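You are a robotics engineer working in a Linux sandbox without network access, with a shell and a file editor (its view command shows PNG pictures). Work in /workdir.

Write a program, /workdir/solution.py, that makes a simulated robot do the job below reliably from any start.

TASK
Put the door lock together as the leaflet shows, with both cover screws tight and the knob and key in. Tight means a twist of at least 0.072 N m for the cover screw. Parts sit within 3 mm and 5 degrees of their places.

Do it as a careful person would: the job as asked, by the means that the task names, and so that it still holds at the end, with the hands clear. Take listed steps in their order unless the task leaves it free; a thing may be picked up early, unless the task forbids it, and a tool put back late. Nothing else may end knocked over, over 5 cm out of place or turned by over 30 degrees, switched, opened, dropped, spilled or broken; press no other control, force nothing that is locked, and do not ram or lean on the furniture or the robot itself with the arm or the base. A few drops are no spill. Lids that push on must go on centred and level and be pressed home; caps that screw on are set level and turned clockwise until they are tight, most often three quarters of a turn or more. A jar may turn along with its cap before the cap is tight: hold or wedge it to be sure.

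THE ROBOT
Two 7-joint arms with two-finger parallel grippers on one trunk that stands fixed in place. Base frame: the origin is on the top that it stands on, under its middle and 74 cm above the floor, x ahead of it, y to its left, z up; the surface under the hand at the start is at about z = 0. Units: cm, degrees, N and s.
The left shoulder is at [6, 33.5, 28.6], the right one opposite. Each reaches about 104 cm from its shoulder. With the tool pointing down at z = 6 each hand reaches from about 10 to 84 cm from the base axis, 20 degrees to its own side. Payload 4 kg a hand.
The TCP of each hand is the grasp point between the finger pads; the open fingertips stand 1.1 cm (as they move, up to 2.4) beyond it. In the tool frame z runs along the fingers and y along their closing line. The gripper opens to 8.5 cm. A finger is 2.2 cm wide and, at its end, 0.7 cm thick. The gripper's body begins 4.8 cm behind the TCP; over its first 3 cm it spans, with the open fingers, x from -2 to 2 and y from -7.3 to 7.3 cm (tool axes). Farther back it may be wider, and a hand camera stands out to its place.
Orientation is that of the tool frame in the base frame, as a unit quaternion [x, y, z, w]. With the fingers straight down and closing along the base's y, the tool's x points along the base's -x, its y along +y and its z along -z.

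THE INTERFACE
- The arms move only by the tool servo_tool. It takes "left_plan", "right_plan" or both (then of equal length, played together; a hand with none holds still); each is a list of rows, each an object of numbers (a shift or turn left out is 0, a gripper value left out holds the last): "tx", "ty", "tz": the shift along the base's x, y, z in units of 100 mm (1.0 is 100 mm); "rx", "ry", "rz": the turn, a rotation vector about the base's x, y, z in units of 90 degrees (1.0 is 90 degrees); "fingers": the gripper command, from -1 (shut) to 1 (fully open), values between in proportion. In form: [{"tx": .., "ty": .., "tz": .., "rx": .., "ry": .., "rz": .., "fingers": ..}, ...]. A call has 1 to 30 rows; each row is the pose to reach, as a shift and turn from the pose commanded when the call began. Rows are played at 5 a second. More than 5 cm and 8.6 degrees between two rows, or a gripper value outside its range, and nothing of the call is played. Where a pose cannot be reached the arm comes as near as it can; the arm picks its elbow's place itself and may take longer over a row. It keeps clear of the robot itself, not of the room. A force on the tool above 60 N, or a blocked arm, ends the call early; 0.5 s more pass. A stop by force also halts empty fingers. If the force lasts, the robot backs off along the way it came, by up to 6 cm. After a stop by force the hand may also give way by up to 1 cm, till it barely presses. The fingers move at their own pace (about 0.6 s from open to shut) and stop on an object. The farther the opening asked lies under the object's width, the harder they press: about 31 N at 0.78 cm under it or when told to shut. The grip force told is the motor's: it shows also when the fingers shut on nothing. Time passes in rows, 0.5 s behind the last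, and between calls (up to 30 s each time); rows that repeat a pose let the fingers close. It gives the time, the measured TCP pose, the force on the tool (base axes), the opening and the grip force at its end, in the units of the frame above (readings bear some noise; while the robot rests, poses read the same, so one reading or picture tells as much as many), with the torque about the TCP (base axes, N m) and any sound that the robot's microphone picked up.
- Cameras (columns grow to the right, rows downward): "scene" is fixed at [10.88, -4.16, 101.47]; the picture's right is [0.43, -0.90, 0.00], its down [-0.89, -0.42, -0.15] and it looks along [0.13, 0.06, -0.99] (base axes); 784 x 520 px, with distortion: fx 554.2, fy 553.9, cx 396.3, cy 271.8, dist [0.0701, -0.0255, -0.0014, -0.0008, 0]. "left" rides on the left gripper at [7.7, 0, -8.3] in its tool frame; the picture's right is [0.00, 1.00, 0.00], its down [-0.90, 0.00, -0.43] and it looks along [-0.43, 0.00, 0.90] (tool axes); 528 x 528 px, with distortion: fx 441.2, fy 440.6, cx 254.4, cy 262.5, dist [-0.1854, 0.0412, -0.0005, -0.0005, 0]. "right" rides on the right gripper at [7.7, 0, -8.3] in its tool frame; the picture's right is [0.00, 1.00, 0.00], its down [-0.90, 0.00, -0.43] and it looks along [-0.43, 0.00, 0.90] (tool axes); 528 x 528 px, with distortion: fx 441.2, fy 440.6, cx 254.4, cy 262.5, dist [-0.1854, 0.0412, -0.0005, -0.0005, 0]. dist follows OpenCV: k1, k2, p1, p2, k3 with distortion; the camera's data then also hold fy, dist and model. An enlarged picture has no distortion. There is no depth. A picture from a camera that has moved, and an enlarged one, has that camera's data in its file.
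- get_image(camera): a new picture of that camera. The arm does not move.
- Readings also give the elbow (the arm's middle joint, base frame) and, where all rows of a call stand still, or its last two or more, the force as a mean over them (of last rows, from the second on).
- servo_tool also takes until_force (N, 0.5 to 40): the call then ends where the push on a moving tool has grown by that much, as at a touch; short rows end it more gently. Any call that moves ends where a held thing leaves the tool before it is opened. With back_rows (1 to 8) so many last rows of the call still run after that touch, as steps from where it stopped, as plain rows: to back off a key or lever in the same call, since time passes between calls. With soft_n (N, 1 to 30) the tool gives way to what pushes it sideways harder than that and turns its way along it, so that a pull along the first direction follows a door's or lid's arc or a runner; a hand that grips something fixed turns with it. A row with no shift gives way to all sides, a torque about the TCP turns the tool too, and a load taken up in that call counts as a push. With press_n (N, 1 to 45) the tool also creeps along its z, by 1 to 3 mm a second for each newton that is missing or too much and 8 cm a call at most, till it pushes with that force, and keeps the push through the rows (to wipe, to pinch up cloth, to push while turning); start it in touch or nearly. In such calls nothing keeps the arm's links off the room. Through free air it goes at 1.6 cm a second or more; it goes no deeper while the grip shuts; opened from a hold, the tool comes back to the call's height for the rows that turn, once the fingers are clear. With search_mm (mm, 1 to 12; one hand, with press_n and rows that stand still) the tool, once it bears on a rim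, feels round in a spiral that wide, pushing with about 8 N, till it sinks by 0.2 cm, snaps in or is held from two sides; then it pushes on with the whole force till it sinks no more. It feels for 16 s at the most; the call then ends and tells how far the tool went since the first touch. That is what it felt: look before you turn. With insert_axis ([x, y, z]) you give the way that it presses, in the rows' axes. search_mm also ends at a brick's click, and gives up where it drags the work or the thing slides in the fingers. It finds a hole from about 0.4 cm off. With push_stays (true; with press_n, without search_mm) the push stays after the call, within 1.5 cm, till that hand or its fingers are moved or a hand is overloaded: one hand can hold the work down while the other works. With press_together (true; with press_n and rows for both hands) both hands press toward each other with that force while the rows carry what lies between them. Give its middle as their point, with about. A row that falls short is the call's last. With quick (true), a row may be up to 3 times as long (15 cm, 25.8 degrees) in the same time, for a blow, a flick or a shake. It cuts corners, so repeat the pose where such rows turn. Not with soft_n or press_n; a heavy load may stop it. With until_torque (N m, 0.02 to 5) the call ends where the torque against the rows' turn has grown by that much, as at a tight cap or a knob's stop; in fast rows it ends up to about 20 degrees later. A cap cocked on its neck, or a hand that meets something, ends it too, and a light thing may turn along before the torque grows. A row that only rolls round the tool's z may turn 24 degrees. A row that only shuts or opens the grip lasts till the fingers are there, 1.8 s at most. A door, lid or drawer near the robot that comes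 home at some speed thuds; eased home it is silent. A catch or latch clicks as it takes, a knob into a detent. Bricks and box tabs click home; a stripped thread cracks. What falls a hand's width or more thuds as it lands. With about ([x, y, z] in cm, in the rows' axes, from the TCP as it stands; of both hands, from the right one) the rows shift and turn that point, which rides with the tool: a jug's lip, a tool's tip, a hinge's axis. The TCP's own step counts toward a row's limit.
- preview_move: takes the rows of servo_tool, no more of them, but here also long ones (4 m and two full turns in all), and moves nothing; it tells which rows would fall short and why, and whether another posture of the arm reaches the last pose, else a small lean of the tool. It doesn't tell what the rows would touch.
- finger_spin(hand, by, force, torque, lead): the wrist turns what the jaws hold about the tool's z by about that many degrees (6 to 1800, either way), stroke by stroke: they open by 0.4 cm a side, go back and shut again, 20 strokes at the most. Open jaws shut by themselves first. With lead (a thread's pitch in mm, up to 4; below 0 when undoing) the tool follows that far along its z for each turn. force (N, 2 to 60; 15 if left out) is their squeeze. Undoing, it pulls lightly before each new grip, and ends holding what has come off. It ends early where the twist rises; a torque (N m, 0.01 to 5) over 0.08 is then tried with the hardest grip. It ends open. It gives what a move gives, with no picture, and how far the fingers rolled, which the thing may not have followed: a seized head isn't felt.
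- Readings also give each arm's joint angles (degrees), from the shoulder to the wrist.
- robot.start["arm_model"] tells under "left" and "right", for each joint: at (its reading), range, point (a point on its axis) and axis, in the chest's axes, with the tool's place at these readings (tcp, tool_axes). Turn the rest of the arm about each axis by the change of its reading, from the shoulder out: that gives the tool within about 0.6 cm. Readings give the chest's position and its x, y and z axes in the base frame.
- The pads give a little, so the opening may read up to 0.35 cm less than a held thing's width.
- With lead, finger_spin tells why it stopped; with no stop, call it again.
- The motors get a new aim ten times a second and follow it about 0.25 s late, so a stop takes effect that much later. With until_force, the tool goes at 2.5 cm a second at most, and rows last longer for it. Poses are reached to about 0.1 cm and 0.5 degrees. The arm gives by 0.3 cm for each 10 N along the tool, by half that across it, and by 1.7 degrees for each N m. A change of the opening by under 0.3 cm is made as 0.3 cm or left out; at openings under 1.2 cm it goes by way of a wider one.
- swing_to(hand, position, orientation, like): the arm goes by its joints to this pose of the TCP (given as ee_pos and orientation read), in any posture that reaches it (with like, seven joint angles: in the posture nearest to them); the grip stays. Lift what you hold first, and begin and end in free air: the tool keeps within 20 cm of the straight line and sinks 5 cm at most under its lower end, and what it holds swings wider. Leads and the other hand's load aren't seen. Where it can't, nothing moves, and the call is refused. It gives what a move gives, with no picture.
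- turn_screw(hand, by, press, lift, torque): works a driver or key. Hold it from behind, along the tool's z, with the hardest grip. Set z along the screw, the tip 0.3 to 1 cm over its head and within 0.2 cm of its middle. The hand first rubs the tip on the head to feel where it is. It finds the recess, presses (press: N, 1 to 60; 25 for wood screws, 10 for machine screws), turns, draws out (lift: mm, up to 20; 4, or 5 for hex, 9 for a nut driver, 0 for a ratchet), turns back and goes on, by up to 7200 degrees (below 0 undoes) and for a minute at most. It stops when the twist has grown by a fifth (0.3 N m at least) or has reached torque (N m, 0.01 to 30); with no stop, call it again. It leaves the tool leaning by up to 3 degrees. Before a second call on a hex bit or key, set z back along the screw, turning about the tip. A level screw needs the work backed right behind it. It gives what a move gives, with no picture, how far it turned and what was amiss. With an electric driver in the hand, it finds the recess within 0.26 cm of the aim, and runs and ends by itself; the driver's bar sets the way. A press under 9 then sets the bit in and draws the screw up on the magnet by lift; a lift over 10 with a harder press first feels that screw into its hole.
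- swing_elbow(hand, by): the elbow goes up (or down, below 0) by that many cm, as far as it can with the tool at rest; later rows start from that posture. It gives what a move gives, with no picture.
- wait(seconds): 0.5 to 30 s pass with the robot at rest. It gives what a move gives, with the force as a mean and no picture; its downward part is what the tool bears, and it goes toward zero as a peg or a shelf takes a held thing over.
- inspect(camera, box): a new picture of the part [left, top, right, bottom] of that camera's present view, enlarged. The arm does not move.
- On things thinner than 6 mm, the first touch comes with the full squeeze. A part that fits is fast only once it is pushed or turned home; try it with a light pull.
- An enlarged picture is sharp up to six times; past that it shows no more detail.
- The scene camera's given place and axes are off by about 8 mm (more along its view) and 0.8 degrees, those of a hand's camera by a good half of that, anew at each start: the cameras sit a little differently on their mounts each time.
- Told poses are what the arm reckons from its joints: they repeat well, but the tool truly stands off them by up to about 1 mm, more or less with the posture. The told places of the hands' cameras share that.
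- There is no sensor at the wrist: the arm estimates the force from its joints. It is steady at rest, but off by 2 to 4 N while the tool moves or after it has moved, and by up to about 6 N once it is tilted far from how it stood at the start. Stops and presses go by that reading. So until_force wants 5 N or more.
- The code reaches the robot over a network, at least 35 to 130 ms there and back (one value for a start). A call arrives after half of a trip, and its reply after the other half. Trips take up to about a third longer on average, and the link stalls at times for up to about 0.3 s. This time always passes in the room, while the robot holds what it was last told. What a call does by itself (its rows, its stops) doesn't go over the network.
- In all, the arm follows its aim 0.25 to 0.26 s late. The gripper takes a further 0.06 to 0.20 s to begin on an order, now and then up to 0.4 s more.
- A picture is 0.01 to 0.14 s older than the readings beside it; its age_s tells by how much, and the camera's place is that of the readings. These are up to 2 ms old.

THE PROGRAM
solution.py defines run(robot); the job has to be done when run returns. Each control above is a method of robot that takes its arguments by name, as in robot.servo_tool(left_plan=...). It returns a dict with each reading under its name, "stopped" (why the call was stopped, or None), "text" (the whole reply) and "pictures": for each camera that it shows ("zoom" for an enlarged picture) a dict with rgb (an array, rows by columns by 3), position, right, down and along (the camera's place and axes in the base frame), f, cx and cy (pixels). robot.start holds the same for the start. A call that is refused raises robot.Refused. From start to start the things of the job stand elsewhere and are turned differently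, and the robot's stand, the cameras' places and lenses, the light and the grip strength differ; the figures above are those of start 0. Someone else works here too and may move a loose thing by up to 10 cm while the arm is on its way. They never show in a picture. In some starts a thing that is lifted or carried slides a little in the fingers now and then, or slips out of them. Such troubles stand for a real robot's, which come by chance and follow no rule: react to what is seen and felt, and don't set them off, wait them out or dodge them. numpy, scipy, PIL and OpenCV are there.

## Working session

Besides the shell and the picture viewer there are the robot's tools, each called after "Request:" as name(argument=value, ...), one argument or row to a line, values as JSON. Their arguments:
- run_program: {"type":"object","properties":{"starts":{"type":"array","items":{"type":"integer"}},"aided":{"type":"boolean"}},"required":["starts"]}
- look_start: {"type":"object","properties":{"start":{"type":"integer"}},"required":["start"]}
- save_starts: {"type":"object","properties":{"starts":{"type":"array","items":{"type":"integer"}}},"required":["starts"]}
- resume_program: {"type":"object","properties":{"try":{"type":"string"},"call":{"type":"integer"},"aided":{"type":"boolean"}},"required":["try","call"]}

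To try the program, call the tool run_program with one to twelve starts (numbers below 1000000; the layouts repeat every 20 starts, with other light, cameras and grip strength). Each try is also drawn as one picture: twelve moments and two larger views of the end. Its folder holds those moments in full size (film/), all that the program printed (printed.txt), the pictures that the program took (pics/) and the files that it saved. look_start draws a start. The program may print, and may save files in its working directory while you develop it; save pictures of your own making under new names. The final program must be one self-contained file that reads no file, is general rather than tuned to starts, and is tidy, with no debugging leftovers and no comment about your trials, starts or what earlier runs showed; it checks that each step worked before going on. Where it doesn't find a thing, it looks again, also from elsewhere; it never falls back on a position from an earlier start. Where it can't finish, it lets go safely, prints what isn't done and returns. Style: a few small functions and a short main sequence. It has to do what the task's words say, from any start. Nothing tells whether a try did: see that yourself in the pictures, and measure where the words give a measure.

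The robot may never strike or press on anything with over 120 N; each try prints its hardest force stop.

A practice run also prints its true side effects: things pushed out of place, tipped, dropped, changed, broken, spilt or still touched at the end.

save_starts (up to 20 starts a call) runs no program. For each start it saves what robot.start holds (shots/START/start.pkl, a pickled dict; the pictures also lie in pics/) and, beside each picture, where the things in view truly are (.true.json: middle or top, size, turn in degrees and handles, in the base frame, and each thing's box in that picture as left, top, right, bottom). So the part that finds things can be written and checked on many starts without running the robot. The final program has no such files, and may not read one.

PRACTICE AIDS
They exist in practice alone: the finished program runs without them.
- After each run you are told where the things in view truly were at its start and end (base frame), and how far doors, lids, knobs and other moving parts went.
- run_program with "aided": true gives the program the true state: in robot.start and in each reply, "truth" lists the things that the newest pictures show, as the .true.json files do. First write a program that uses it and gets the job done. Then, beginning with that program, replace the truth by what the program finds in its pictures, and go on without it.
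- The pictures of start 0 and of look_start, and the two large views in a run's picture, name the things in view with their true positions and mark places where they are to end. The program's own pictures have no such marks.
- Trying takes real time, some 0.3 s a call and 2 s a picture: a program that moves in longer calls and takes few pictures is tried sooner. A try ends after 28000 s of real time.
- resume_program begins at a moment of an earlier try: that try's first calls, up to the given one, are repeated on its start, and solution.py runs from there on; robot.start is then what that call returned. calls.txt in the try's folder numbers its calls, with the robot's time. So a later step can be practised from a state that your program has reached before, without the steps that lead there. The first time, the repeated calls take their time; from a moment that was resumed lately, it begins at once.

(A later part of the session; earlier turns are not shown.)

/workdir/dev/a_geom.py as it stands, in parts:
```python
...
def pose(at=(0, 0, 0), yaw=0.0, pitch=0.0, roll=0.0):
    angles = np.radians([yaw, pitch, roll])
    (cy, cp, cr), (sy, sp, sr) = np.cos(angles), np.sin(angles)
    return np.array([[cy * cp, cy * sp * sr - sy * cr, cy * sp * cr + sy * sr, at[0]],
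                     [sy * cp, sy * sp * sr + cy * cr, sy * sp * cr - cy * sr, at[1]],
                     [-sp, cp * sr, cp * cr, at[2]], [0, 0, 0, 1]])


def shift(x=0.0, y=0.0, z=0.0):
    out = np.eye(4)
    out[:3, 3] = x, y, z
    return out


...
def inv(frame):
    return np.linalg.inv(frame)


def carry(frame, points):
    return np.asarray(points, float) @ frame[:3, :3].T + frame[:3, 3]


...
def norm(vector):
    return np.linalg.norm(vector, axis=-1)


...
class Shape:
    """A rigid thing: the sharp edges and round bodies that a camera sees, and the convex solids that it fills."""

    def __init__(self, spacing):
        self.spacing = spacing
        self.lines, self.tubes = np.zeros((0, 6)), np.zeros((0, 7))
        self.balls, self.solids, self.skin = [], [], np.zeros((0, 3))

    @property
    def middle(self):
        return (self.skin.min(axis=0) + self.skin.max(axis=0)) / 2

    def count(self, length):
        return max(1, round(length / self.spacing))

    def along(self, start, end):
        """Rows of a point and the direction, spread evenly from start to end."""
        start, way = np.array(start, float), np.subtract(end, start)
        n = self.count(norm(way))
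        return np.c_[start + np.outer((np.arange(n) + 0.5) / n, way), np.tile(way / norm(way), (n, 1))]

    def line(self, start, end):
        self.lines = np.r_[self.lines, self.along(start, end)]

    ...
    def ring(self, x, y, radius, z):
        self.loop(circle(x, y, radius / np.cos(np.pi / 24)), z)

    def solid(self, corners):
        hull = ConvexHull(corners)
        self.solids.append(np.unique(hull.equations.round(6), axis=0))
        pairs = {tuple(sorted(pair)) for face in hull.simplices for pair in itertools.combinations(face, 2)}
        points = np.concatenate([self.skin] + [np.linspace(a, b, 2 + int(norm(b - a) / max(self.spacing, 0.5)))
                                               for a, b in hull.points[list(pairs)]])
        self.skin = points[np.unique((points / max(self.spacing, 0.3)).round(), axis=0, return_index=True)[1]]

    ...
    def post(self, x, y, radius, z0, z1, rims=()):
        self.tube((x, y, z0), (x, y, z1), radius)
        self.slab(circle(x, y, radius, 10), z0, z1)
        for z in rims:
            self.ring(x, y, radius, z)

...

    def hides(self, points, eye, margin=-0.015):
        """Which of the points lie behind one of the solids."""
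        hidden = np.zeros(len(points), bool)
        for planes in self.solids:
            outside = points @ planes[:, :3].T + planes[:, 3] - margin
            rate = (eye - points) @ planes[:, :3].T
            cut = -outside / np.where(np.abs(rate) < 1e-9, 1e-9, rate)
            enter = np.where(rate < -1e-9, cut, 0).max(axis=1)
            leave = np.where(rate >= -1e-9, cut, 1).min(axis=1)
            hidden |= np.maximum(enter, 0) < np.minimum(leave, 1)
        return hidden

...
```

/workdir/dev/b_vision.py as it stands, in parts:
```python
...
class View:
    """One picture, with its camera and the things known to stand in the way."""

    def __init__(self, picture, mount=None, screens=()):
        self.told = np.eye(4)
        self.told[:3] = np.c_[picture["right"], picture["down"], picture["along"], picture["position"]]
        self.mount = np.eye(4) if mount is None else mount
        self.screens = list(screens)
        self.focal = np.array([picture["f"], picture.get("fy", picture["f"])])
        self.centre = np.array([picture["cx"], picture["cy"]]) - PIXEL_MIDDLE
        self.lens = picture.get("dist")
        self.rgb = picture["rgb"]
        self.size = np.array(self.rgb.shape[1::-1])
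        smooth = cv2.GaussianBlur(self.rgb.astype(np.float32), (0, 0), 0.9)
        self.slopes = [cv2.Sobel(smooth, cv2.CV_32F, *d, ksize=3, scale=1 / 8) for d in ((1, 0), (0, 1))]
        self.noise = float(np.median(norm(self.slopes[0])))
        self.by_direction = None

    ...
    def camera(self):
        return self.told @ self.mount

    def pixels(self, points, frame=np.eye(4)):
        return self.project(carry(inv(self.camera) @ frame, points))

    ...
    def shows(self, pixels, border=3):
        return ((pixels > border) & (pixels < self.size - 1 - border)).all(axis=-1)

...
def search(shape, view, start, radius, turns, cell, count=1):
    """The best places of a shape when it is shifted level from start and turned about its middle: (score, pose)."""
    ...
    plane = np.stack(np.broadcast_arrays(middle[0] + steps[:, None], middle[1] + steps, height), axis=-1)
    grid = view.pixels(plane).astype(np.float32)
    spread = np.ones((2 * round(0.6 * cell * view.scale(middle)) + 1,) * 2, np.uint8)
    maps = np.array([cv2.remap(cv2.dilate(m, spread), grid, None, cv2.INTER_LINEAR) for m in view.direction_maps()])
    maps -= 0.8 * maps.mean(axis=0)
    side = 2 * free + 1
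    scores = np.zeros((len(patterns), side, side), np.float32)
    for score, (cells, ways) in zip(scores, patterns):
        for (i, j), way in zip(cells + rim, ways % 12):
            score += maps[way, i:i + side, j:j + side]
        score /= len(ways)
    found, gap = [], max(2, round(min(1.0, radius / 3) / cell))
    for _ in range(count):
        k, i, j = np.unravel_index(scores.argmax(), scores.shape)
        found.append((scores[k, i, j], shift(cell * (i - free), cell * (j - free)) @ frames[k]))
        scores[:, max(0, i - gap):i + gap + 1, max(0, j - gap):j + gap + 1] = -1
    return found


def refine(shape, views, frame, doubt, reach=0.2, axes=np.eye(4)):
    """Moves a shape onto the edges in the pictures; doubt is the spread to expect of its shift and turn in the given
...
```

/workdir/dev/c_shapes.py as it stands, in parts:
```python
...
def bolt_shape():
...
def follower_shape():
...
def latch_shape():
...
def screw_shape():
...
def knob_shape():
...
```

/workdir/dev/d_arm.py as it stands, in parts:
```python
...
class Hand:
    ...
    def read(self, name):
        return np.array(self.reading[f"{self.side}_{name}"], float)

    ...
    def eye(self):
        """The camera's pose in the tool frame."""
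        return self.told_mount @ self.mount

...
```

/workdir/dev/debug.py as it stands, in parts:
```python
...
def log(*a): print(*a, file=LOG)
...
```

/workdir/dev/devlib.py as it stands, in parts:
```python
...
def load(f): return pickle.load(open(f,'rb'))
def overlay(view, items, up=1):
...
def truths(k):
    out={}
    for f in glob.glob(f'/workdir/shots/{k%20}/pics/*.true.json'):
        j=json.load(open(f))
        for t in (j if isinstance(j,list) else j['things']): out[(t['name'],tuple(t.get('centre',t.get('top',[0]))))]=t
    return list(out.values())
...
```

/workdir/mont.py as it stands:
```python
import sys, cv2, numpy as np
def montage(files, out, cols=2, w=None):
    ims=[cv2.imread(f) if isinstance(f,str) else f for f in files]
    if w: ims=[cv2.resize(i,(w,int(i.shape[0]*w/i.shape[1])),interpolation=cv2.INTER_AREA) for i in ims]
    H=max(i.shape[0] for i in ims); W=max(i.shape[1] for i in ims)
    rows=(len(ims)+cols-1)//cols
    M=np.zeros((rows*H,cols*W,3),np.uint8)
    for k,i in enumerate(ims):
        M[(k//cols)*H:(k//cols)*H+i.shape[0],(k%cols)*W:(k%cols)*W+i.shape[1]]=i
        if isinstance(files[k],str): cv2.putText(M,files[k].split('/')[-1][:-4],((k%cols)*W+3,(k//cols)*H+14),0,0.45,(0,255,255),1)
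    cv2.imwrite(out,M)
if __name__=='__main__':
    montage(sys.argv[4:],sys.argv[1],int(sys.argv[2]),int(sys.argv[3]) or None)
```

Request:
run_program(
  starts=[29,32],
  aided=true,
)

```text
start 29: the program ran to its end; ended at 106 s after 85 calls; force stops 0; side effects: lock tools power was pushed out of place; picture: runs/009_start29/film.png
truly, at the start (base frame, cm): dead bolt middle [24.9, 27.6, 1.9], turned 152.0 degrees; lock lever middle [21.0, 36.2, 2.0], turned -90.0 degrees; lock lever middle [27.2, 36.2, 2.0], turned -90.0 degrees; lock lever middle [33.4, 36.2, 2.0], turned -90.0 degrees; latch follower middle [36.9, 44.8, 2.2], turned 0.0 degrees; spring latch middle [46.1, 30.8, 1.8], turned 178.0 degrees; lock cover middle [23.0, -16.0, 2.9], turned -90.0 degrees; door knob middle [44.3, -6.8, 4.8], turned -153.0 degrees; door key middle [42.7, 7.5, 4.8], turned -90.0 degrees; cover screw middle [37.6, 3.2, 1.3], turned -45.0 degrees; cover screw middle [33.3, -18.1, 1.3], turned -165.0 degrees; electric cross screwdriver middle [41.9, -21.5, 16.9], turned -90.0 degrees; way bar (green end pushed in: it drives in; red: o middle [41.4, -21.5, 11.8], slid to 0.5 (shut -0.5, open 0.5); lock leaflet middle [59.1, 5.1, 13.3], turned -90.0 degrees; electric cross screwdriver shaft middle [42.0, -21.5, 6.5], turned to -0.0 degrees (shut 0.0, open 360.0); tool block middle [42.0, -21.5, 4.5], turned -90.0 degrees
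truly, at the end (base frame, cm): dead bolt middle [24.9, 27.6, 1.9], turned 153.0 degrees; lock lever middle [21.0, 36.2, 2.0], turned -90.0 degrees; lock lever middle [27.2, 36.2, 2.0], turned -90.0 degrees; lock lever middle [33.4, 36.2, 2.0], turned -90.0 degrees; latch follower middle [36.8, 44.8, 2.2], turned 0.0 degrees; spring latch middle [46.1, 30.8, 1.8], turned 178.0 degrees; lock cover middle [23.0, -16.0, 2.9], turned -90.0 degrees; door knob middle [44.3, -6.8, 4.8], turned -153.0 degrees; door key middle [42.7, 7.5, 4.8], turned -90.0 degrees; cover screw middle [37.6, 3.2, 1.3], turned -45.0 degrees; cover screw middle [33.3, -18.1, 1.3], turned -165.0 degrees; electric cross screwdriver middle [40.1, -21.1, 16.9], turned 149.0 degrees; orange gym shorts middle [44.5, -54.1, 4.1], its own corners (two of the hem, then the upper outer ends) [[48.2, -56.3, 0.6], [47.4, -48.1, 0.6], [47.0, -46.6, 3.2], [55.6, -55.2, 1.9]], the middle of its top edge [45.9, -47.1, 7.6], 17% lying open; washing tub middle [43.5, -52.5, 5.0], turned -90.0 degrees; way bar (green end pushed in: it drives in; red: o middle [40.4, -20.8, 11.8], slid to 0.5 (shut -0.5, open 0.5); cross screwdriver middle [29.0, -31.5, 2.5], turned 0.0 degrees
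truly, parts that move: way bar (green end pushed in: it drives in; red: o slides from -5 (shut) to 5 (open) mm: 5 at the start, 5 to 5 on the way, 5 at the end; electric cross screwdriver shaft turns from 0 (shut) to 360 (open) degrees: -0 at the start, -249.8 to -0 on the way, -249.8 at the end

start 32: the program ran to its end; ended at 112 s after 88 calls; force stops 0; side effects: none; picture: runs/009_start32/film.png
truly, at the start (base frame, cm): dead bolt middle [20.5, 9.0, 1.9], turned 161.0 degrees; lock lever middle [26.0, 16.2, 2.0], turned -90.0 degrees; lock lever middle [32.2, 16.2, 2.0], turned -90.0 degrees; lock lever middle [38.4, 16.2, 2.0], turned -90.0 degrees; latch follower middle [50.5, 5.0, 2.2], turned -179.0 degrees; spring latch middle [50.2, 15.7, 1.9], turned -110.0 degrees; lock cover middle [28.0, -36.0, 2.9], turned -90.0 degrees; door knob middle [46.4, -27.7, 4.8], turned -14.0 degrees; door key middle [47.7, -12.5, 4.8], turned -90.0 degrees; cover screw middle [43.0, -3.8, 1.3], turned 38.0 degrees; cover screw middle [50.4, -33.8, 1.3], turned 13.0 degrees; electric cross screwdriver middle [46.9, -41.5, 16.9], turned -90.0 degrees; way bar (green end pushed in: it drives in; red: o middle [46.4, -41.5, 11.8], slid to 0.5 (shut -0.5, open 0.5); tool block middle [47.0, -41.5, 4.5], turned -90.0 degrees; lock leaflet middle [63.7, -16.5, 13.3], turned -90.0 degrees; cross screwdriver middle [34.0, -51.5, 2.5], turned 0.0 degrees
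truly, at the end (base frame, cm): dead bolt middle [20.5, 9.0, 1.9], turned 161.0 degrees; lock lever middle [26.0, 16.2, 2.0], turned -90.0 degrees; lock lever middle [32.2, 16.2, 2.0], turned -90.0 degrees; lock lever middle [38.4, 16.2, 2.0], turned -90.0 degrees; latch follower middle [50.5, 5.0, 2.2], turned -179.0 degrees; spring latch middle [50.2, 15.7, 1.9], turned -110.0 degrees; lock cover middle [28.0, -36.0, 2.9], turned -90.0 degrees; door knob middle [46.4, -27.7, 4.8], turned -14.0 degrees; door key middle [47.7, -12.5, 4.8], turned -90.0 degrees; cover screw middle [43.0, -3.8, 1.3], turned 38.0 degrees; cover screw middle [50.4, -33.8, 1.3], turned 13.0 degrees; electric cross screwdriver middle [46.9, -41.5, 16.9], turned -90.0 degrees; way bar (green end pushed in: it drives in; red: o middle [46.4, -41.5, 11.8], slid to 0.5 (shut -0.5, open 0.5); electric cross screwdriver shaft middle [47.0, -41.5, 6.5], turned to -0.0 degrees (shut 0.0, open 360.0); tool block middle [47.0, -41.5, 4.5], turned -90.0 degrees; cross screwdriver middle [34.0, -51.5, 2.5], turned 0.0 degrees
truly, parts that move: way bar (green end pushed in: it drives in; red: o slides from -5 (shut) to 5 (open) mm: 5 at the start, 5 to 5 on the way, 5 at the end; electric cross screwdriver shaft turns from 0 (shut) to 360 (open) degrees: -0 at the start, -0 to -0 on the way, -0 at the end
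```

```bash
cd /workdir; cat runs/009_start*/log.txt | cut -c1-130
```

```text
6s swing r [ 42. -45.  32.] err 0.05 0.2  [-18  10   1  93   0  77  64] drift 1
20s swing l [33.  11.3 32.1] err 0.07 0.3  [ 19  -2   2 111 -27  65  83] drift 1
case [28.96  3.58  1.88  0.    0.   -0.02]
23s travel l [32.8  5.5 16.1] err 0.10 0.2  [ 21  32  -8 101 -22  66 136] drift 8
27s travel l [25.8  0.1 13.9] err 0.10 0.4  [ 87  28  24 109   3  51  66] drift 24
31s travel l [33.4 -2.2 16.9] err 0.13 0.2  [ 74  41  39  83 -21  79  20] drift 39
35s travel l [33.2  5.8 13.9] err 0.09 0.3  [ 72  36  56 109 -44  69 -22] drift 56
40s travel l [26.2  0.6 13.1] err 0.07 0.4  [ 112   44   55  105   -8   58 -105] drift 55
mount [-0.06 -0.1   0.62 -0.07 -0.12 -0.09] case [29.06  3.53  1.07  0.    0.    0.1 ]
50s travel l [42. 45. 32.] err 0.05 0.4  [ 4 10 27 94 -5 77 69] drift 27
52s swing l [42. 45. 32.] err 0.06 0.1  [-17  10   2  93   0  77  64] drift 1
58s travel r [33.2  2.  15.3] err 0.04 0.2  [ 14  44 -35  89  -4  66 116] drift 35
62s travel r [25.6  6.7 13.2] err 0.09 0.2  [67 34 -9 97 21 58 51] drift 8
66s travel r [32.9  9.7 16.2] err 0.06 0.2  [60 44  5 69 -3 82  3] drift 5
70s travel r [33.4  1.7 13.2] err 0.06 0.1  [ 55  34  20  98 -28  61 -44] drift 19
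74s travel r [25.9  6.3 12.3] err 0.06 0.2  [ 108   47   46   94   -4   61 -108] drift 46
mount [-0.23  0.2  -0.38  0.25 -0.55  0.13] case [28.92  3.42  1.02  0.    0.    0.07]
90s swing r [ 33.7 -11.4  31.8] err 0.06 0.1  [ 32  -1  16 112 -27  64  84] drift 15
94s swing r [ 33.7 -36.4  31.8] err 0.05 0.3  [-29   4   2 106 -22  84 126] drift 2
99s swing r [ 42. -45.  32.] err 0.02 0.3  [-16  10   3  93   0  77  64] drift 2
102s swing l [32.9 11.3 32.8] err 0.05 0.1  [  7  -2  -9 110 -27  66  83] drift 11
105s swing l [32.9 36.3 32.8] err 0.07 0.0  [-17   2  16 106 -22  86 127] drift 15
12s swing r [ 42. -45.  32.] err 0.05 0.5  [-18  10   1  93   0  77  64] drift 1
16s swing l [33.  11.2 32.1] err 0.04 0.1  [ 14  -2  -3 111 -27  65  83] drift 4
19s swing l [42. 45. 32.] err 0.05 0.1  [-18  10   1  93   0  77  64] drift 1
21s swing r [ 33.1 -11.3  32.2] err 0.07 0.2  [  9  -2  -8 111 -27  65  84] drift 9
case [ 34.43 -16.33   0.98   0.     0.     0.31]
24s swing r [ 42. -45.  32.] err 0.08 0.3  [-17  10   2  93  -1  77  64] drift 2
31s travel l [ 38.4 -15.   15.2] err 0.06 0.3  [ 30  58 -33  56   0  82 110] drift 32
35s travel l [ 30.8 -19.4  12.9] err 0.07 0.4  [68 50 -8 66 21 72 59] drift 8
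40s travel l [ 38.1 -22.7  16. ] err 0.77 5.6  [ 61  75  16   2 -14 117   6] drift 16
44s travel l [ 38.9 -14.7  12.9] err 0.09 0.2  [ 58  50  22  66 -32  76 -51] drift 22
47s travel l [ 31.3 -18.8  12.2] err 0.07 0.3  [  97   61   48   61  -12   78 -102] drift 47
mount [-0.11 -0.45 -0.1  -0.59 -0.17 -0.35] case [ 34.05 -16.47   1.08   0.     0.    -0.  ]
60s travel l [42. 45. 32.] err 0.06 0.2  [ 6 10 29 94 -5 77 69] drift 29
62s swing l [42. 45. 32.] err 0.06 0.3  [-17  10   1  93   0  77  64] drift 1
66s travel r [ 37.  -19.7  15.4] err 0.11 0.4  [-13  30 -22 109 -16  60 134] drift 21
69s travel r [ 32.4 -12.1  13.2] err 0.05 0.2  [ 61  23  14 117  11  47  56] drift 14
73s travel r [ 40.3 -12.7  16.2] err 0.08 0.4  [ 49  34  29  94 -14  72  15] drift 29
78s travel r [ 37.1 -20.1  13.2] err 0.03 0.1  [ 44  29  46 118 -38  59 -24] drift 46
81s travel r [ 32.5 -12.6  12.4] err 0.04 0.4  [103  51  72 114 -22  57 -91] drift 71
mount [-0.08  0.02  0.11 -0.27 -0.35  0.37] case [ 34.02 -16.56   0.96   0.     0.    -0.07]
97s swing r [ 33.4 -11.1  32.3] err 0.04 0.3  [ 32  -2  15 111 -27  65  83] drift 14
101s swing r [ 33.4 -36.1  32.3] err 0.08 0.2  [-24   3   8 106 -22  85 126] drift 8
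106s swing r [ 42. -45.  32.] err 0.05 0.0  [-16  10   3  93  -1  77  64] drift 3
108s swing l [32.8 11.2 32. ] err 0.03 0.2  [  9  -2  -8 112 -27  65  84] drift 9
111s swing l [32.8 36.2 32. ] err 0.06 0.2  [-32   2   0 107 -22  85 127] drift 0
```

```bash
cd /workdir && python3 - <<'E'
s=open('dev/a_geom.py').read()
s=s.replace('''        self.solids.append(np.unique(hull.equations.round(6), axis=0))
''','''        self.solids.append((np.unique(hull.equations.round(6), axis=0), hull.min_bound, hull.max_bound))
''')
a=s.index('    def hides(')
s=s[:a]+'''    def solids_near(self, points, margin):
        low, high = points.min(axis=0, initial=1e6) - margin, points.max(axis=0, initial=-1e6) + margin
        return [planes for planes, start, end in self.solids if (start < high).all() and (end > low).all()]

    def hides(self, points, eye, margin=-0.015):
        """Which of the points lie behind one of the solids."""
        hidden = np.zeros(len(points), bool)
        for planes in self.solids_near(np.r_[points, [eye]], margin):
            outside = points @ planes[:, :3].T + planes[:, 3] - margin
            rate = (eye - points) @ planes[:, :3].T
            cut = -outside / np.where(np.abs(rate) < 1e-9, 1e-9, rate)
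            enter = np.where(rate < -1e-9, cut, 0).max(axis=1)
            leave = np.where(rate >= -1e-9, cut, 1).min(axis=1)
            hidden |= np.maximum(enter, 0) < np.minimum(leave, 1)
        return hidden

    def distance(self, points, limit):
        """How near the points come to the solids, told up to the limit."""
        return min([limit] + [(points @ planes[:, :3].T + planes[:, 3]).max(axis=1).min()
                              for planes in self.solids_near(points, limit)])
'''
s=s.replace('''    @property
    def middle(self):
        return (self.skin.min(axis=0) + self.skin.max(axis=0)) / 2
''','''    @property
    def middle(self):
        return (self.skin.min(axis=0) + self.skin.max(axis=0)) / 2

    @property
    def radius(self):
        return norm(self.skin - self.middle).max()
''')
open('dev/a_geom.py','w').write(s)
E
cat >> dev/devlib.py <<'E'
class Emu:
    """a lookout with zooms emulated from the stitched tiles"""
    def __init__(s,run,n):
        d=load(f'{run}/s{n}.pkl'); s.d=d; s.view=View(d['pic'],d['mount']); s.case=d['case']
        T=[View(load(f'{run}/s{n}_{i}{j}.pkl')['pic'],d['mount']) for i in range(3) for j in range(3)]
        s.f=1300; N=1800; s.big=np.zeros((N,N,3),np.uint8); s.N=N
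        for t in T:
            k=t.focal/s.f; M=np.array([[k[0],0,t.centre[0]-k[0]*N/2],[0,k[1],t.centre[1]-k[1]*N/2]])
            w=cv2.warpAffine(t.rgb,M,(N,N),flags=cv2.INTER_CUBIC|cv2.WARP_INVERSE_MAP,borderMode=cv2.BORDER_REPLICATE)
            m=cv2.warpAffine(np.pad(np.ones(np.array(t.rgb.shape[:2])-24,np.uint8),12),M,(N,N),flags=cv2.INTER_NEAREST|cv2.WARP_INVERSE_MAP)>0
            m&=w.max(2)>0; s.big[m]=w[m]
    def zoom(s,points,margin,screens=()):
        c=carry(inv(s.view.camera),points); p=c[:,:2]/c[:,2:]*s.f+s.N/2
        h=int(max((p.max(0)-p.min(0)).max()/2+margin*s.f/c[:,2].mean(),130)); m=np.clip((p.max(0)+p.min(0))/2,h,s.N-h).astype(int)
        pic=dict(s.d['pic'],rgb=s.big[m[1]-h:m[1]+h,m[0]-h:m[0]+h].copy(),f=s.f,fy=s.f,cx=s.N/2-m[0]+h,cy=s.N/2-m[1]+h,dist=None)
        return View(pic,s.d['mount'],screens)
E
cat > dev/t2.py <<'E'
exec(open('/workdir/dev/devlib.py').read())
import time
from mont import montage
P={'dead bolt':(bolt_shape(),[pose((0,0,-.3)),pose((0,0,-1),roll=12),pose((0,0,1.2),roll=-15)],.2,360,1),
 'latch follower':(follower_shape(),[pose()],.12,360,3),'spring latch':(latch_shape(),[pose()],.2,360,1),
 'door knob':(knob_shape(),[pose()],.15,1,3),'cover screw':(screw_shape(),[pose((0,0,.19),pitch=82)],.1,360,1)}
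for run in sys.argv[1:]:
    k=int(run.split('start')[1]); T=truths(k)
    for n in range(4):
        e=Emu(run,n); v=e.view; c=v.camera[:3,3]
        for name,(sh,rests,cell,per,g) in P.items():
            t=time.time(); f=[]
            turns=np.arange(0,per,np.degrees(1.8*cell/sh.radius))
            for r in rests:
                for dx,dy in itertools.product(np.arange(g)-(g-1)/2,repeat=2):
                    st=shift(c[0]+dx*48/g,c[1]+dy*48/g,e.case[2,3])@shift(*-carry(r,sh.middle)[:2])@r
                    f+=search(sh,v,st,24/g,turns,cell,6 if g==1 else 2)
            f.sort(key=lambda a:-a[0]); tt=time.time()-t
            tr=[np.array(x['centre']) for x in T if x['name']==name]
            vis=sum(bool(v.shows(v.pixels(x),15)) for x in tr)
            o=[]
            for s,F in f[:5]:
                ok=min(norm(carry(F,sh.middle)[:2]-x[:2]) for x in tr)<1.3
                o.append(f"{'*' if ok else ''}{s:.2f}")
            if vis: print(k,n,name[-6:],vis,' '.join(o),round(tt,1))
E
python3 dev/t2.py runs/009_start29 runs/009_start32
```

```text
29 0 r knob 1 *0.39 0.20 0.20 0.20 0.19 0.1
29 0  screw 2 0.47 0.45 0.43 0.42 0.41 0.3
29 1  screw 1 0.46 0.46 0.43 0.42 0.41 0.3
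29 2 d bolt 1 *0.56 *0.54 *0.50 0.48 0.48 0.7
29 2  latch 1 *0.51 0.43 0.35 0.32 0.31 0.3
29 2 r knob 1 *0.33 0.20 0.20 0.19 0.18 0.1
29 2  screw 1 0.44 0.42 0.42 0.42 0.41 0.3
29 3 d bolt 1 *0.61 *0.61 *0.58 0.49 0.48 0.6
29 3 llower 1 0.40 0.39 *0.38 0.35 0.34 0.8
29 3  latch 1 *0.65 0.51 *0.40 0.34 0.31 0.3
32 0 d bolt 1 *0.61 *0.54 *0.54 0.48 0.47 0.7
32 0 llower 1 0.37 0.35 0.34 *0.34 0.32 0.8
32 0  latch 1 *0.50 0.45 0.29 0.28 *0.28 0.3
32 0 r knob 1 *0.26 0.18 0.18 0.16 0.15 0.1
32 0  screw 1 0.44 0.43 0.43 0.42 0.42 0.3
32 1 r knob 1 *0.36 0.20 0.18 0.16 0.16 0.1
32 2 d bolt 1 *0.64 *0.62 *0.56 0.48 0.48 0.7
32 2 llower 1 *0.38 0.36 0.33 0.32 0.31 0.8
32 2  latch 1 *0.54 0.48 *0.34 0.31 0.30 0.3
32 2  screw 1 0.44 0.42 0.41 0.40 0.40 0.3
32 3 d bolt 1 *0.53 *0.51 0.49 0.47 *0.46 0.7
32 3  latch 1 *0.57 *0.40 0.28 0.28 0.27 0.4
```

```bash
cd /workdir && python3 - <<'E'
s=open('dev/b_vision.py').read()
s=s.replace('''        for (i, j), way in zip(cells + rim, ways % 12):
            score += maps[way, i:i + side, j:j + side]
        score /= len(ways)
''','''        weights = 1 / np.exp(3 * np.cos(np.pi / 6 * (ways[:, None] - ways))).sum(axis=1) ** BAL
        for (i, j), way, weight in zip(cells + rim, ways % 12, weights / weights.sum()):
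            score += np.float32(weight) * maps[way, i:i + side, j:j + side]
''')
open('dev/b_vision.py','w').write(s)
E
cat > dev/t3.py <<'E'
exec(open('/workdir/dev/devlib.py').read())
import time
P={'latch follower':(follower_shape(),[pose()],.1,360,1),'cover screw':(screw_shape(),[pose((0,0,.19),pitch=82)],.08,360,1)}
for BAL in (0,1):
  print('BAL',BAL)
  for run in sys.argv[1:]:
    k=int(run.split('start')[1]); T=truths(k)
    for n in range(4):
        e=Emu(run,n)
        vs=[View(load(f'{run}/s{n}_{i}{j}.pkl')['pic'],e.d['mount']) for i in range(3) for j in range(3)]
        for name,(sh,rests,cell,per,g) in P.items():
            t=time.time(); f=[]
            turns=np.arange(0,per,np.degrees(1.8*cell/sh.radius))
            for v in vs:
                d=v.camera[:3,:3]@np.r_[(v.size/2-v.centre)/v.focal,1]; c=v.camera[:3,3]+d*(1-v.camera[2,3])/d[2]
                for r in rests:
                    st=shift(c[0],c[1],e.case[2,3])@shift(*-carry(r,sh.middle)[:2])@r
                    f+=search(sh,v,st,10,turns,cell,3)
            f.sort(key=lambda a:-a[0]); tt=time.time()-t
            tr=[np.array(x['centre']) for x in T if x['name']==name]
            vis=sum(bool(e.view.shows(e.view.pixels(x),15)) for x in tr)
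            o=[]
            for s,F in f[:7]:
                ok=min(norm(carry(F,sh.middle)[:2]-x[:2]) for x in tr)<1.3
                o.append(f"{'*' if ok else ''}{s:.2f}")
            if vis: print(k,n,name[-6:],vis,' '.join(o),round(tt,1))
E
python3 dev/t3.py runs/009_start29 runs/009_start32
```

```text
BAL 0
29 0  screw 2 0.43 0.39 0.37 0.37 0.37 0.36 0.36 1.3
29 1  screw 1 0.37 0.36 0.36 0.35 0.35 0.35 0.35 1.3
29 2  screw 1 0.39 0.39 0.39 0.39 0.39 0.38 0.37 1.3
29 3 llower 1 *0.38 0.28 0.28 0.28 0.28 0.28 0.27 1.6
32 0 llower 1 *0.36 0.33 0.31 0.31 0.31 0.30 0.30 1.8
32 0  screw 1 0.40 0.37 0.36 0.36 0.35 0.35 0.35 1.4
32 2 llower 1 *0.44 0.31 0.29 0.29 0.28 0.26 0.26 1.7
32 2  screw 1 0.43 0.37 0.37 0.36 0.36 0.35 0.34 1.4
BAL 1
29 0  screw 2 0.40 0.37 0.36 0.35 0.35 0.35 0.35 1.3
29 1  screw 1 0.36 0.35 0.33 0.31 0.31 0.31 0.30 1.2
29 2  screw 1 0.40 0.39 0.38 0.38 0.37 0.37 0.35 1.3
29 3 llower 1 *0.42 0.27 0.27 0.25 0.25 0.24 0.22 1.7
32 0 llower 1 *0.38 0.36 0.29 0.29 0.28 0.28 0.27 1.7
32 0  screw 1 0.39 0.37 0.37 0.36 0.35 0.35 0.33 1.4
32 2 llower 1 *0.46 0.27 0.25 0.24 0.22 0.22 0.21 1.8
32 2  screw 1 0.41 0.40 0.37 0.35 0.34 0.33 0.32 1.4
```

```bash
cd /workdir && cat > dev/t4.py <<'E'
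exec(open('/workdir/dev/devlib.py').read())
from mont import montage
BAL=1
sh=screw_shape(); r=pose((0,0,.19),pitch=82); ims=[]
for run,ns in (('runs/009_start29',(0,1,2)),('runs/009_start32',(0,2))):
  k=int(run.split('start')[1]); T=truths(k)
  for n in ns:
    e=Emu(run,n)
    for x in T:
        if x['name']=='cover screw' and e.view.shows(e.view.pixels(np.array(x['centre'])),15):
            c=x['centre']; st=shift(c[0],c[1],e.case[2,3])@shift(*-carry(r,sh.middle)[:2])@r
            v=e.zoom(np.array([c]),2)
            f=search(sh,v,st,2.5,range(0,360,7),.08,2); F,s=refine(sh,[v],f[0][1],(.3,.3,.05,1,1,5))
            print([round(float(a),2) for a,_ in f],round(s,2),(carry(F,sh.middle)-c).round(2),v.noise)
            ims.append(overlay(v,[(sh,f[0][1])],3)[200:580,200:580])
montage(ims,'tmp/a.png',6,260)
E
python3 dev/t4.py
```

```text
[0.33, 0.27] 0.58 [-0.01 -0.06  0.07] 1.4138569831848145
[0.3, 0.23] 0.37 [0.69 2.53 0.07] 0.9590991735458374
[0.35, 0.31] 0.27 [0.56 2.56 0.07] 1.2197892665863037
[0.2, 0.19] 0.47 [-0.79 -0.1   0.06] 1.259736180305481
[0.26, 0.19] 0.62 [ 0.05 -0.06  0.01] 1.0946799516677856
[0.28, 0.2] 0.67 [ 0.05 -0.05  0.01] 0.843864917755127
```

View /workdir/tmp/a.png

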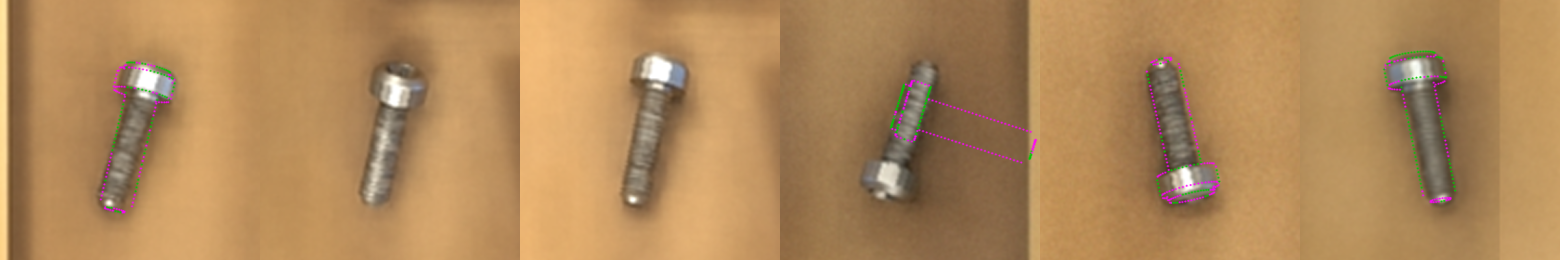

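```bash
cd /workdir && python3 - <<'E'
s=open('dev/b_vision.py').read()
s=s.replace('''    def __init__(self, picture, mount=None, screens=()):
        self.told = np.eye(4)''','''    def __init__(self, picture, mount=np.eye(4), screens=(), shading=1.0):
        self.picture, self.mount, self.screens = picture, mount, list(screens)
        self.told = np.eye(4)''')
s=s.replace('''        self.mount = np.eye(4) if mount is None else mount
        self.screens = list(screens)
''','')
s=s.replace('''        smooth = cv2.GaussianBlur(self.rgb.astype(np.float32), (0, 0), 0.9)
''','''        smooth = cv2.GaussianBlur(self.rgb.astype(np.float32), (0, 0), 0.9)
        smooth *= (150 / (smooth.mean(axis=2, keepdims=True) + 15)) ** (1 - shading)
''')
open('dev/b_vision.py','w').write(s)
E
cat > dev/t3.py <<'E'
exec(open('/workdir/dev/devlib.py').read())
import time
def sil():
    shape = Shape(0.06)
    shape.ring(0, 0, 0.165, 0)
    shape.post(0, 0, 0.25, 0.08, 1.8)
    shape.post(0, 0, 0.455, 1.8, 2.1, rims=[1.8])
    shape.post(0, 0, 0.36, 2.1, 2.2, rims=[2.2])
    return shape
P={'cover screw':(sil(),[pose((0,0,.19),pitch=82)],.08,360,1),'latch follower':(follower_shape(),[pose()],.1,360,1)}
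for BAL,SH,full in ((1,0,1),(1,0,0),(1,.25,0),(0,0,0)):
  print('BAL',BAL,SH,full)
  for run in sys.argv[1:]:
    k=int(run.split('start')[1]); T=truths(k)
    for n in range(4):
        e=Emu(run,n)
        vs=[View(load(f'{run}/s{n}_{i}{j}.pkl')['pic'],e.d['mount'],shading=SH) for i in range(3) for j in range(3)] if not full else [View(e.d['pic'],e.d['mount'],shading=SH)]
        for name,(sh,rests,cell,per,g) in P.items():
            tr=[np.array(x['centre']) for x in T if x['name']==name]
            vis=sum(bool(e.view.shows(e.view.pixels(x),15)) for x in tr)
            if not vis: continue
            t=time.time(); f=[]
            turns=np.arange(0,per,np.degrees(1.8*cell/sh.radius))
            for v in vs:
                d=v.camera[:3,:3]@np.r_[(v.size/2-v.centre)/v.focal,1]; c=v.camera[:3,3]+d*(1-v.camera[2,3])/d[2]
                for r in rests:
                    st=shift(c[0],c[1],e.case[2,3])@shift(*-carry(r,sh.middle)[:2])@r
                    f+=search(sh,v,st,24 if full else 10,turns,cell,7 if full else 3)
            f.sort(key=lambda a:-a[0]); tt=time.time()-t
            o=[]
            for s,F in f[:7]:
                ok=min(norm(carry(F,sh.middle)[:2]-x[:2]) for x in tr)<1.3
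                o.append(f"{'*' if ok else ''}{s:.2f}")
            print(k,n,name[-6:],vis,' '.join(o),round(tt,1))
E
python3 dev/t3.py runs/009_start29 runs/009_start32
```

```text
BAL 1 0 1
29 0  screw 2 0.45 0.41 0.40 0.38 0.35 0.32 0.32 0.9
29 1  screw 1 0.32 0.31 0.31 0.30 0.28 0.28 0.28 0.9
29 2  screw 1 0.37 0.34 0.34 0.32 0.31 0.31 0.31 0.9
29 3 llower 1 0.36 *0.34 0.33 0.30 0.27 0.27 0.25 0.9
32 0  screw 1 0.37 0.35 0.34 0.34 0.33 0.33 0.32 0.9
32 0 llower 1 0.37 0.32 0.29 *0.26 0.25 0.24 0.24 0.8
32 2  screw 1 0.35 0.34 0.33 0.32 0.32 0.32 0.31 0.8
32 2 llower 1 0.34 0.33 0.32 0.32 *0.30 0.28 0.27 0.9
BAL 1 0 0
29 0  screw 2 0.38 0.38 0.32 0.31 0.31 0.31 0.29 1.6
29 1  screw 1 0.30 0.29 0.29 0.27 0.27 0.26 0.25 1.6
29 2  screw 1 0.36 0.36 0.35 0.33 0.33 0.31 0.30 1.6
29 3 llower 1 *0.34 0.20 0.19 0.19 0.18 0.17 0.17 1.7
32 0  screw 1 0.30 0.29 0.29 0.28 0.28 0.28 0.28 1.5
32 0 llower 1 *0.36 0.24 0.21 0.21 0.21 0.20 0.20 1.4
32 2  screw 1 0.35 0.32 0.30 0.27 0.25 0.25 0.25 1.5
32 2 llower 1 *0.41 0.20 0.20 0.20 0.19 0.19 0.19 1.5
BAL 1 0.25 0
29 0  screw 2 0.39 0.37 0.34 0.33 0.32 0.31 0.31 1.5
29 1  screw 1 0.32 0.31 0.29 0.29 0.28 0.27 0.26 1.5
29 2  screw 1 0.37 0.36 0.36 0.36 0.34 0.34 0.32 1.4
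29 3 llower 1 *0.38 0.22 0.21 0.21 0.20 0.20 0.20 1.6
32 0  screw 1 0.36 *0.32 0.32 0.31 0.31 0.31 0.31 1.7
32 0 llower 1 *0.37 0.28 0.25 0.25 0.24 0.24 0.22 1.6
32 2  screw 1 0.39 0.35 0.34 0.32 0.29 0.28 0.27 1.6
32 2 llower 1 *0.44 0.24 0.23 0.21 0.20 0.20 0.20 1.6
BAL 0 0 0
29 0  screw 2 0.40 0.38 0.37 0.33 0.32 0.31 0.31 1.5
29 1  screw 1 0.31 0.31 0.29 0.27 0.27 0.27 0.26 1.6
29 2  screw 1 0.39 0.39 0.38 0.34 0.34 0.34 *0.33 1.6
29 3 llower 1 *0.34 0.26 0.23 0.23 0.22 0.22 0.22 1.7
32 0  screw 1 0.32 0.31 0.31 0.31 0.30 0.30 0.29 1.6
32 0 llower 1 *0.33 0.25 0.24 0.24 0.24 0.24 0.23 1.6
32 2  screw 1 0.34 0.33 0.31 *0.30 0.29 0.28 0.27 1.6
32 2 llower 1 *0.41 0.25 0.25 0.24 0.24 0.23 0.22 1.5
```

```bash
cd /workdir && cat > dev/t5.py <<'E'
exec(open('/workdir/dev/devlib.py').read())
import time
BAL=1
def blotches(shape, view, start, radius, turns, cell, count):
    middle, eye = carry(start, shape.middle), view.camera[:3, 3]
    def plane(half):
        steps = cell * np.arange(-int(half / cell), int(half / cell) + 1)
        return np.stack(np.broadcast_arrays(middle[0] + steps[:, None], middle[1] + steps, middle[2]), axis=-1)
    places, patch = plane(radius), plane(shape.radius + 0.6)
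    rgb = cv2.remap(view.rgb, view.pixels(places).astype(np.float32), None, cv2.INTER_LINEAR).astype(np.float32)
    light = rgb.mean(axis=2, keepdims=True) + 15
    tint = np.dstack([rgb / light, LW * np.log(light)])
    both = np.dstack([tint, (tint ** 2).sum(axis=2)])
    frames = [pose(middle, turn) @ shift(*-middle) @ start for turn in turns]
    scores = []
    for frame in frames:
        local = carry(inv(frame), patch.reshape(-1, 3))
        inside, close, around = (shape.hides(local, carry(inv(frame), eye), m).reshape(patch.shape[:2]) for m in (-0.03, 0.1, 0.45))
        a, b = (cv2.filter2D(both, -1, np.float32(m / m.sum())) for m in (inside, around & ~close))
        spread = sum(m[..., 4] - (m[..., :4] ** 2).sum(axis=2) for m in (a, b))
        gap = ((a - b)[..., :4] ** 2).sum(axis=2)
        scores.append(gap / (gap + 2 * spread + EPS))
    scores = np.array(scores) * view.shows(view.pixels(places)); found = []; gap = round(1.0 / cell)
    for _ in range(count):
        k, i, j = np.unravel_index(scores.argmax(), scores.shape)
        found.append((scores[k, i, j], shift(*(places[i, j] - middle)) @ frames[k]))
        scores[:, max(0, i - gap):i + gap + 1, max(0, j - gap):j + gap + 1] = -1
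    return found
P={'cover screw':(screw_shape(),[pose((0,0,.19),pitch=82)],.1,360,1)}
if __name__=='__main__':
 for LW,EPS in ((.15,.005),(.3,.01)):
  for run in sys.argv[1:]:
    k=int(run.split('start')[1]); T=truths(k)
    for n in range(4):
        e=Emu(run,n); v=e.view; c=v.camera[:3,3]
        for name,(sh,rests,cell,per,g) in P.items():
            tr=[np.array(x['centre']) for x in T if x['name']==name]
            vis=sum(bool(e.view.shows(e.view.pixels(x),15)) for x in tr)
            if not vis: continue
            t=time.time(); r=rests[0]
            st=shift(c[0],c[1],e.case[2,3])@shift(*-carry(r,sh.middle)[:2])@r
            f=blotches(sh,v,st,24,range(0,360,12),cell,7); tt=time.time()-t
            o=[]
            for s,F in f[:7]:
                ok=min(norm(carry(F,sh.middle)[:2]-x[:2]) for x in tr)<1.3
                p=carry(inv(e.case)@F,sh.middle)
                o.append(f"*{s:.2f}" if ok else f"{s:.2f}({p[0]:.0f},{p[1]:.0f})")
            print(k,n,name[-6:],vis,' '.join(o),round(tt,1))
E
python3 dev/t5.py runs/009_start29 runs/009_start32
```

```text
29 0  screw 2 0.84(0,8) 0.77(26,-31) 0.71(-15,-31) 0.69(-15,-32) *0.68 0.67(4,8) 0.65(27,-30) 4.0
29 1  screw 1 0.72(-15,-57) 0.67(-15,-58) *0.64 0.64(26,-58) 0.62(27,-56) 0.61(26,-46) 0.57(-15,-46) 4.0
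29 2  screw 1 0.70(17,28) 0.69(17,-13) *0.65 0.62(4,-7) 0.61(11,27) 0.61(-5,-7) 0.60(-18,16) 3.9
32 0  screw 1 *0.71 0.69(-5,6) 0.67(-22,-12) 0.66(22,-12) 0.64(-22,-13) 0.62(16,27) 0.62(13,28) 4.0
32 2  screw 1 *0.64 0.63(20,47) 0.62(14,27) 0.61(-8,35) 0.61(15,26) 0.60(-22,36) 0.60(-23,48) 4.0
29 0  screw 2 0.83(0,8) 0.77(26,-31) 0.70(-15,-31) 0.68(-15,-32) 0.67(4,8) 0.65(27,-30) 0.60(26,-21) 4.0
29 1  screw 1 0.71(-15,-57) 0.67(-15,-58) 0.61(26,-46) 0.61(26,-58) 0.59(27,-56) 0.57(-15,-46) 0.56(-15,-59) 4.0
29 2  screw 1 0.66(17,-13) 0.63(4,-7) 0.62(17,28) 0.61(-5,-7) 0.60(-18,16) 0.58(26,16) 0.58(11,27) 4.0
32 0  screw 1 0.68(-5,6) 0.66(-22,-12) 0.65(22,-12) 0.64(-22,-13) *0.61 0.60(4,-8) 0.60(-4,-8) 3.9
32 2  screw 1 0.62(14,27) 0.61(20,47) 0.60(15,26) 0.59(-22,36) 0.59(-23,48) 0.59(13,28) 0.58(14,30) 3.8
```

```bash
cd /workdir && python3 - <<'E'
s=open('dev/t5.py').read()
s=s.replace("spread = sum(m[..., 4] - (m[..., :4] ** 2).sum(axis=2) for m in (a, b))","spread = sum(w*(m[..., 4] - (m[..., :4] ** 2).sum(axis=2)) for w,m in ((WI,a), (WO,b)))")
s=s.replace("gap + 2 * spread","gap + spread")
s=s.replace("for LW,EPS in ((.15,.005),(.3,.01)):","for LW,EPS,WI,WO in ((.08,.005,.5,6),(.15,.005,0,8),(.04,.005,1,8)):\n  print(LW,EPS,WI,WO)")
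s=s.replace("range(0,360,12),cell,7","range(0,360,15),.13,5")
open('dev/t5.py','w').write(s)
E
python3 dev/t5.py runs/009_start29 runs/009_start32
```

```text
0.08 0.005 0.5 6
29 0  screw 2 *0.77 *0.75 0.74(-7,-18) 0.68(0,8) 0.65(26,-31) 1.6
29 1  screw 1 *0.75 0.63(-7,-17) 0.58(-15,-56) 0.53(-15,-58) 0.52(5,-19) 1.6
29 2  screw 1 *0.68 0.63(17,28) 0.59(-7,-18) 0.59(-20,28) 0.59(4,-7) 1.6
32 0  screw 1 *0.80 0.61(17,3) 0.57(-5,6) 0.52(-22,-12) 0.51(4,-8) 1.6
32 2  screw 1 *0.76 0.64(3,3) 0.53(0,4) 0.51(-23,48) 0.47(0,5) 1.4
0.15 0.005 0 8
29 0  screw 2 0.93(-7,-18) 0.86(-3,-26) *0.81 *0.78 0.76(2,3) 1.4
29 1  screw 1 0.96(-7,-17) 0.90(-9,-18) 0.90(-9,-20) 0.85(-9,-25) 0.85(-10,-25) 1.4
29 2  screw 1 0.73(-7,-18) 0.70(-3,-5) *0.66 0.63(-20,28) 0.62(15,-5) 1.7
32 0  screw 1 *0.80 0.74(0,4) 0.58(-3,-6) 0.56(17,3) 0.52(-5,6) 1.5
32 2  screw 1 0.87(3,3) *0.77 0.69(4,2) 0.68(1,5) 0.67(4,4) 1.6
0.04 0.005 1 8
29 0  screw 2 *0.71 *0.67 0.61(0,8) 0.61(-7,-18) 0.58(26,-31) 1.6
29 1  screw 1 *0.68 0.51(-15,-56) 0.47(-7,-17) 0.45(-15,-58) 0.45(5,-19) 1.6
29 2  screw 1 *0.61 0.57(17,28) 0.50(4,-7) 0.49(-20,28) 0.46(-7,-18) 1.5
32 0  screw 1 *0.75 0.54(17,3) 0.49(-5,6) 0.44(-22,-12) 0.44(4,-8) 1.5
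32 2  screw 1 *0.69 0.50(3,3) 0.43(-23,48) 0.41(0,4) 0.37(20,47) 1.5
```

```bash
cd /workdir && ls dev && sed -n '/^def search/,$p' dev/b_vision.py | head -50 && cat dev/d_arm.py | sed -n '/^class Hand/,$p' | head -40
```

```text
a_geom.py
b_vision.py
c_shapes.py
cal1.py
cal2.py
d_arm.py
debug.py
devlib.py
dims.py
e_bench.py
exp1.py
exp2.py
exp3.py
exp4.py
exp5.py
exp6.py
fit1.py
fit2.py
fit3.py
fit4.py
k1.py
lib0.py
ov1.py
t1.py
t2.py
t3.py
t4.py
t5.py
def search(shape, view, start, radius, turns, cell, count=1):
    """The best places of a shape when it is shifted level from start and turned about its middle: (score, pose)."""
    middle, eye = carry(start, shape.middle), view.camera[:3, 3]
    frames = [pose(middle, turn) @ shift(*-middle) @ start for turn in turns]
    outlines = [view.edges(shape, frame, whole=radius > 2) for frame in frames]
    if min(len(points) for points, *_ in outlines) < 8:
        return []
    height, patterns = np.median(carry(frames[0], outlines[0][0])[:, 2]), []
    for frame, (points, _, normals, _) in zip(frames, outlines):
        some = np.linspace(0, len(points) - 1, min(len(points), 120)).astype(int)
        rays = carry(frame, points[some]) - eye
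        flat = eye + rays * (height - eye[2]) / rays[:, 2:] - middle
        patterns.append(((flat[:, :2] / cell).round().astype(int), (heading(normals[some].T) / 15).round().astype(int)))
    free, rim = int(np.ceil(radius / cell)), max(np.abs(cells).max() for cells, _ in patterns)
    steps = cell * np.arange(-free - rim, free + rim + 1)
    plane = np.stack(np.broadcast_arrays(middle[0] + steps[:, None], middle[1] + steps, height), axis=-1)
    grid = view.pixels(plane).astype(np.float32)
    spread = np.ones((2 * round(0.6 * cell * view.scale(middle)) + 1,) * 2, np.uint8)
    maps = np.array([cv2.remap(cv2.dilate(m, spread), grid, None, cv2.INTER_LINEAR) for m in view.direction_maps()])
    maps -= 0.8 * maps.mean(axis=0)
    side = 2 * free + 1
    scores = np.zeros((len(patterns), side, side), np.float32)
    for score, (cells, ways) in zip(scores, patterns):
        weights = 1 / np.exp(3 * np.cos(np.pi / 6 * (ways[:, None] - ways))).sum(axis=1) ** BAL
        for (i, j), way, weight in zip(cells + rim, ways % 12, weights / weights.sum()):
            score += np.float32(weight) * maps[way, i:i + side, j:j + side]
    found, gap = [], max(2, round(min(1.0, radius / 3) / cell))
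    for _ in range(count):
        k, i, j = np.unravel_index(scores.argmax(), scores.shape)
        found.append((scores[k, i, j], shift(cell * (i - free), cell * (j - free)) @ frames[k]))
        scores[:, max(0, i - gap):i + gap + 1, max(0, j - gap):j + gap + 1] = -1
    return found


def refine(shape, views, frame, doubt, reach=0.2, axes=np.eye(4)):
    """Moves a shape onto the edges in the pictures; doubt is the spread to expect of its shift and turn in the given
    axes. Returns the pose and the share of the visible edges that it meets."""
    pivot = shift(*carry(frame, shape.middle)) @ shift(*-axes[:3, 3]) @ axes
    from_pivot, values, doubt = inv(pivot) @ frame, np.zeros(6), np.array(doubt, float)
    for reach in np.geomspace(reach, 0.03, 9):
        frame, *nudged = (pivot @ motion(values + nudge) @ from_pivot for nudge in 1e-3 * np.eye(7, 6, -1))
        matrix, vector, met, seen = np.diag(doubt ** -2), -values / doubt ** 2, 0.0, 0
        for view in views:
            points, at, normals, _ = view.edges(shape, frame)
            scale = view.scale(pivot[:3, 3])
            span = max(reach * scale, 1.5)
            offsets, worth = view.nearest_edges(at, normals, span)
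            rates = 1e3 * np.array([((view.pixels(points, other) - at) * normals).sum(axis=1) for other in nudged])
            weight = worth / (1 + (offsets / (0.35 * span)) ** 2) ** 2 / max(0.5 * span, 1.0) ** 2
            matrix += (rates * weight) @ rates.T
class Hand:
    """One arm with its gripper and camera."""

    def __init__(self, robot, side):
        self.robot, self.side, self.reading = robot, side, robot.start
        arm = robot.start["arm_model"][side]
        self.shoulder = np.add(robot.start["chest position"], arm["point"][1])
        self.sign = 1 if side == "left" else -1
        self.lens = View(robot.start["pictures"][side])
        self.told_mount = inv(self.tool) @ self.lens.told
        self.mount = np.eye(4)

    def read(self, name):
        return np.array(self.reading[f"{self.side}_{name}"], float)

    @property
    def tool(self):
        out = shift(*self.read("ee_pos"))
        out[:3, :3] = Rotation.from_quat(self.read("orientation")).as_matrix()
        return out

    @property
    def opening(self):
        return float(self.read("grip_width"))

    @property
    def eye(self):
        """The camera's pose in the tool frame."""
        return self.told_mount @ self.mount

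    def posture(self, tool):
        """The joint angles for a pose of the tool, with the elbow straight up."""
        span = carry(tool, (0, 0, -WRIST)) - self.shoulder
        reach, sign = norm(span), self.sign
        bend = np.arccos(np.clip((reach ** 2 - UPPER_ARM ** 2 - FOREARM ** 2) / (2 * UPPER_ARM * FOREARM), -1, 1))
        lean = np.arccos(span[2] / reach) - np.arctan2(FOREARM * np.sin(bend), UPPER_ARM + FOREARM * np.cos(bend))
        lean, bend = np.degrees([lean, bend])
        wrist = pose(yaw=heading(span), pitch=lean + bend).T @ tool
        return np.array([-sign * heading(span), lean, 0, bend, sign * heading(wrist[:, 2]), tilt_of(wrist),
                         -sign * heading(wrist[2])])
```

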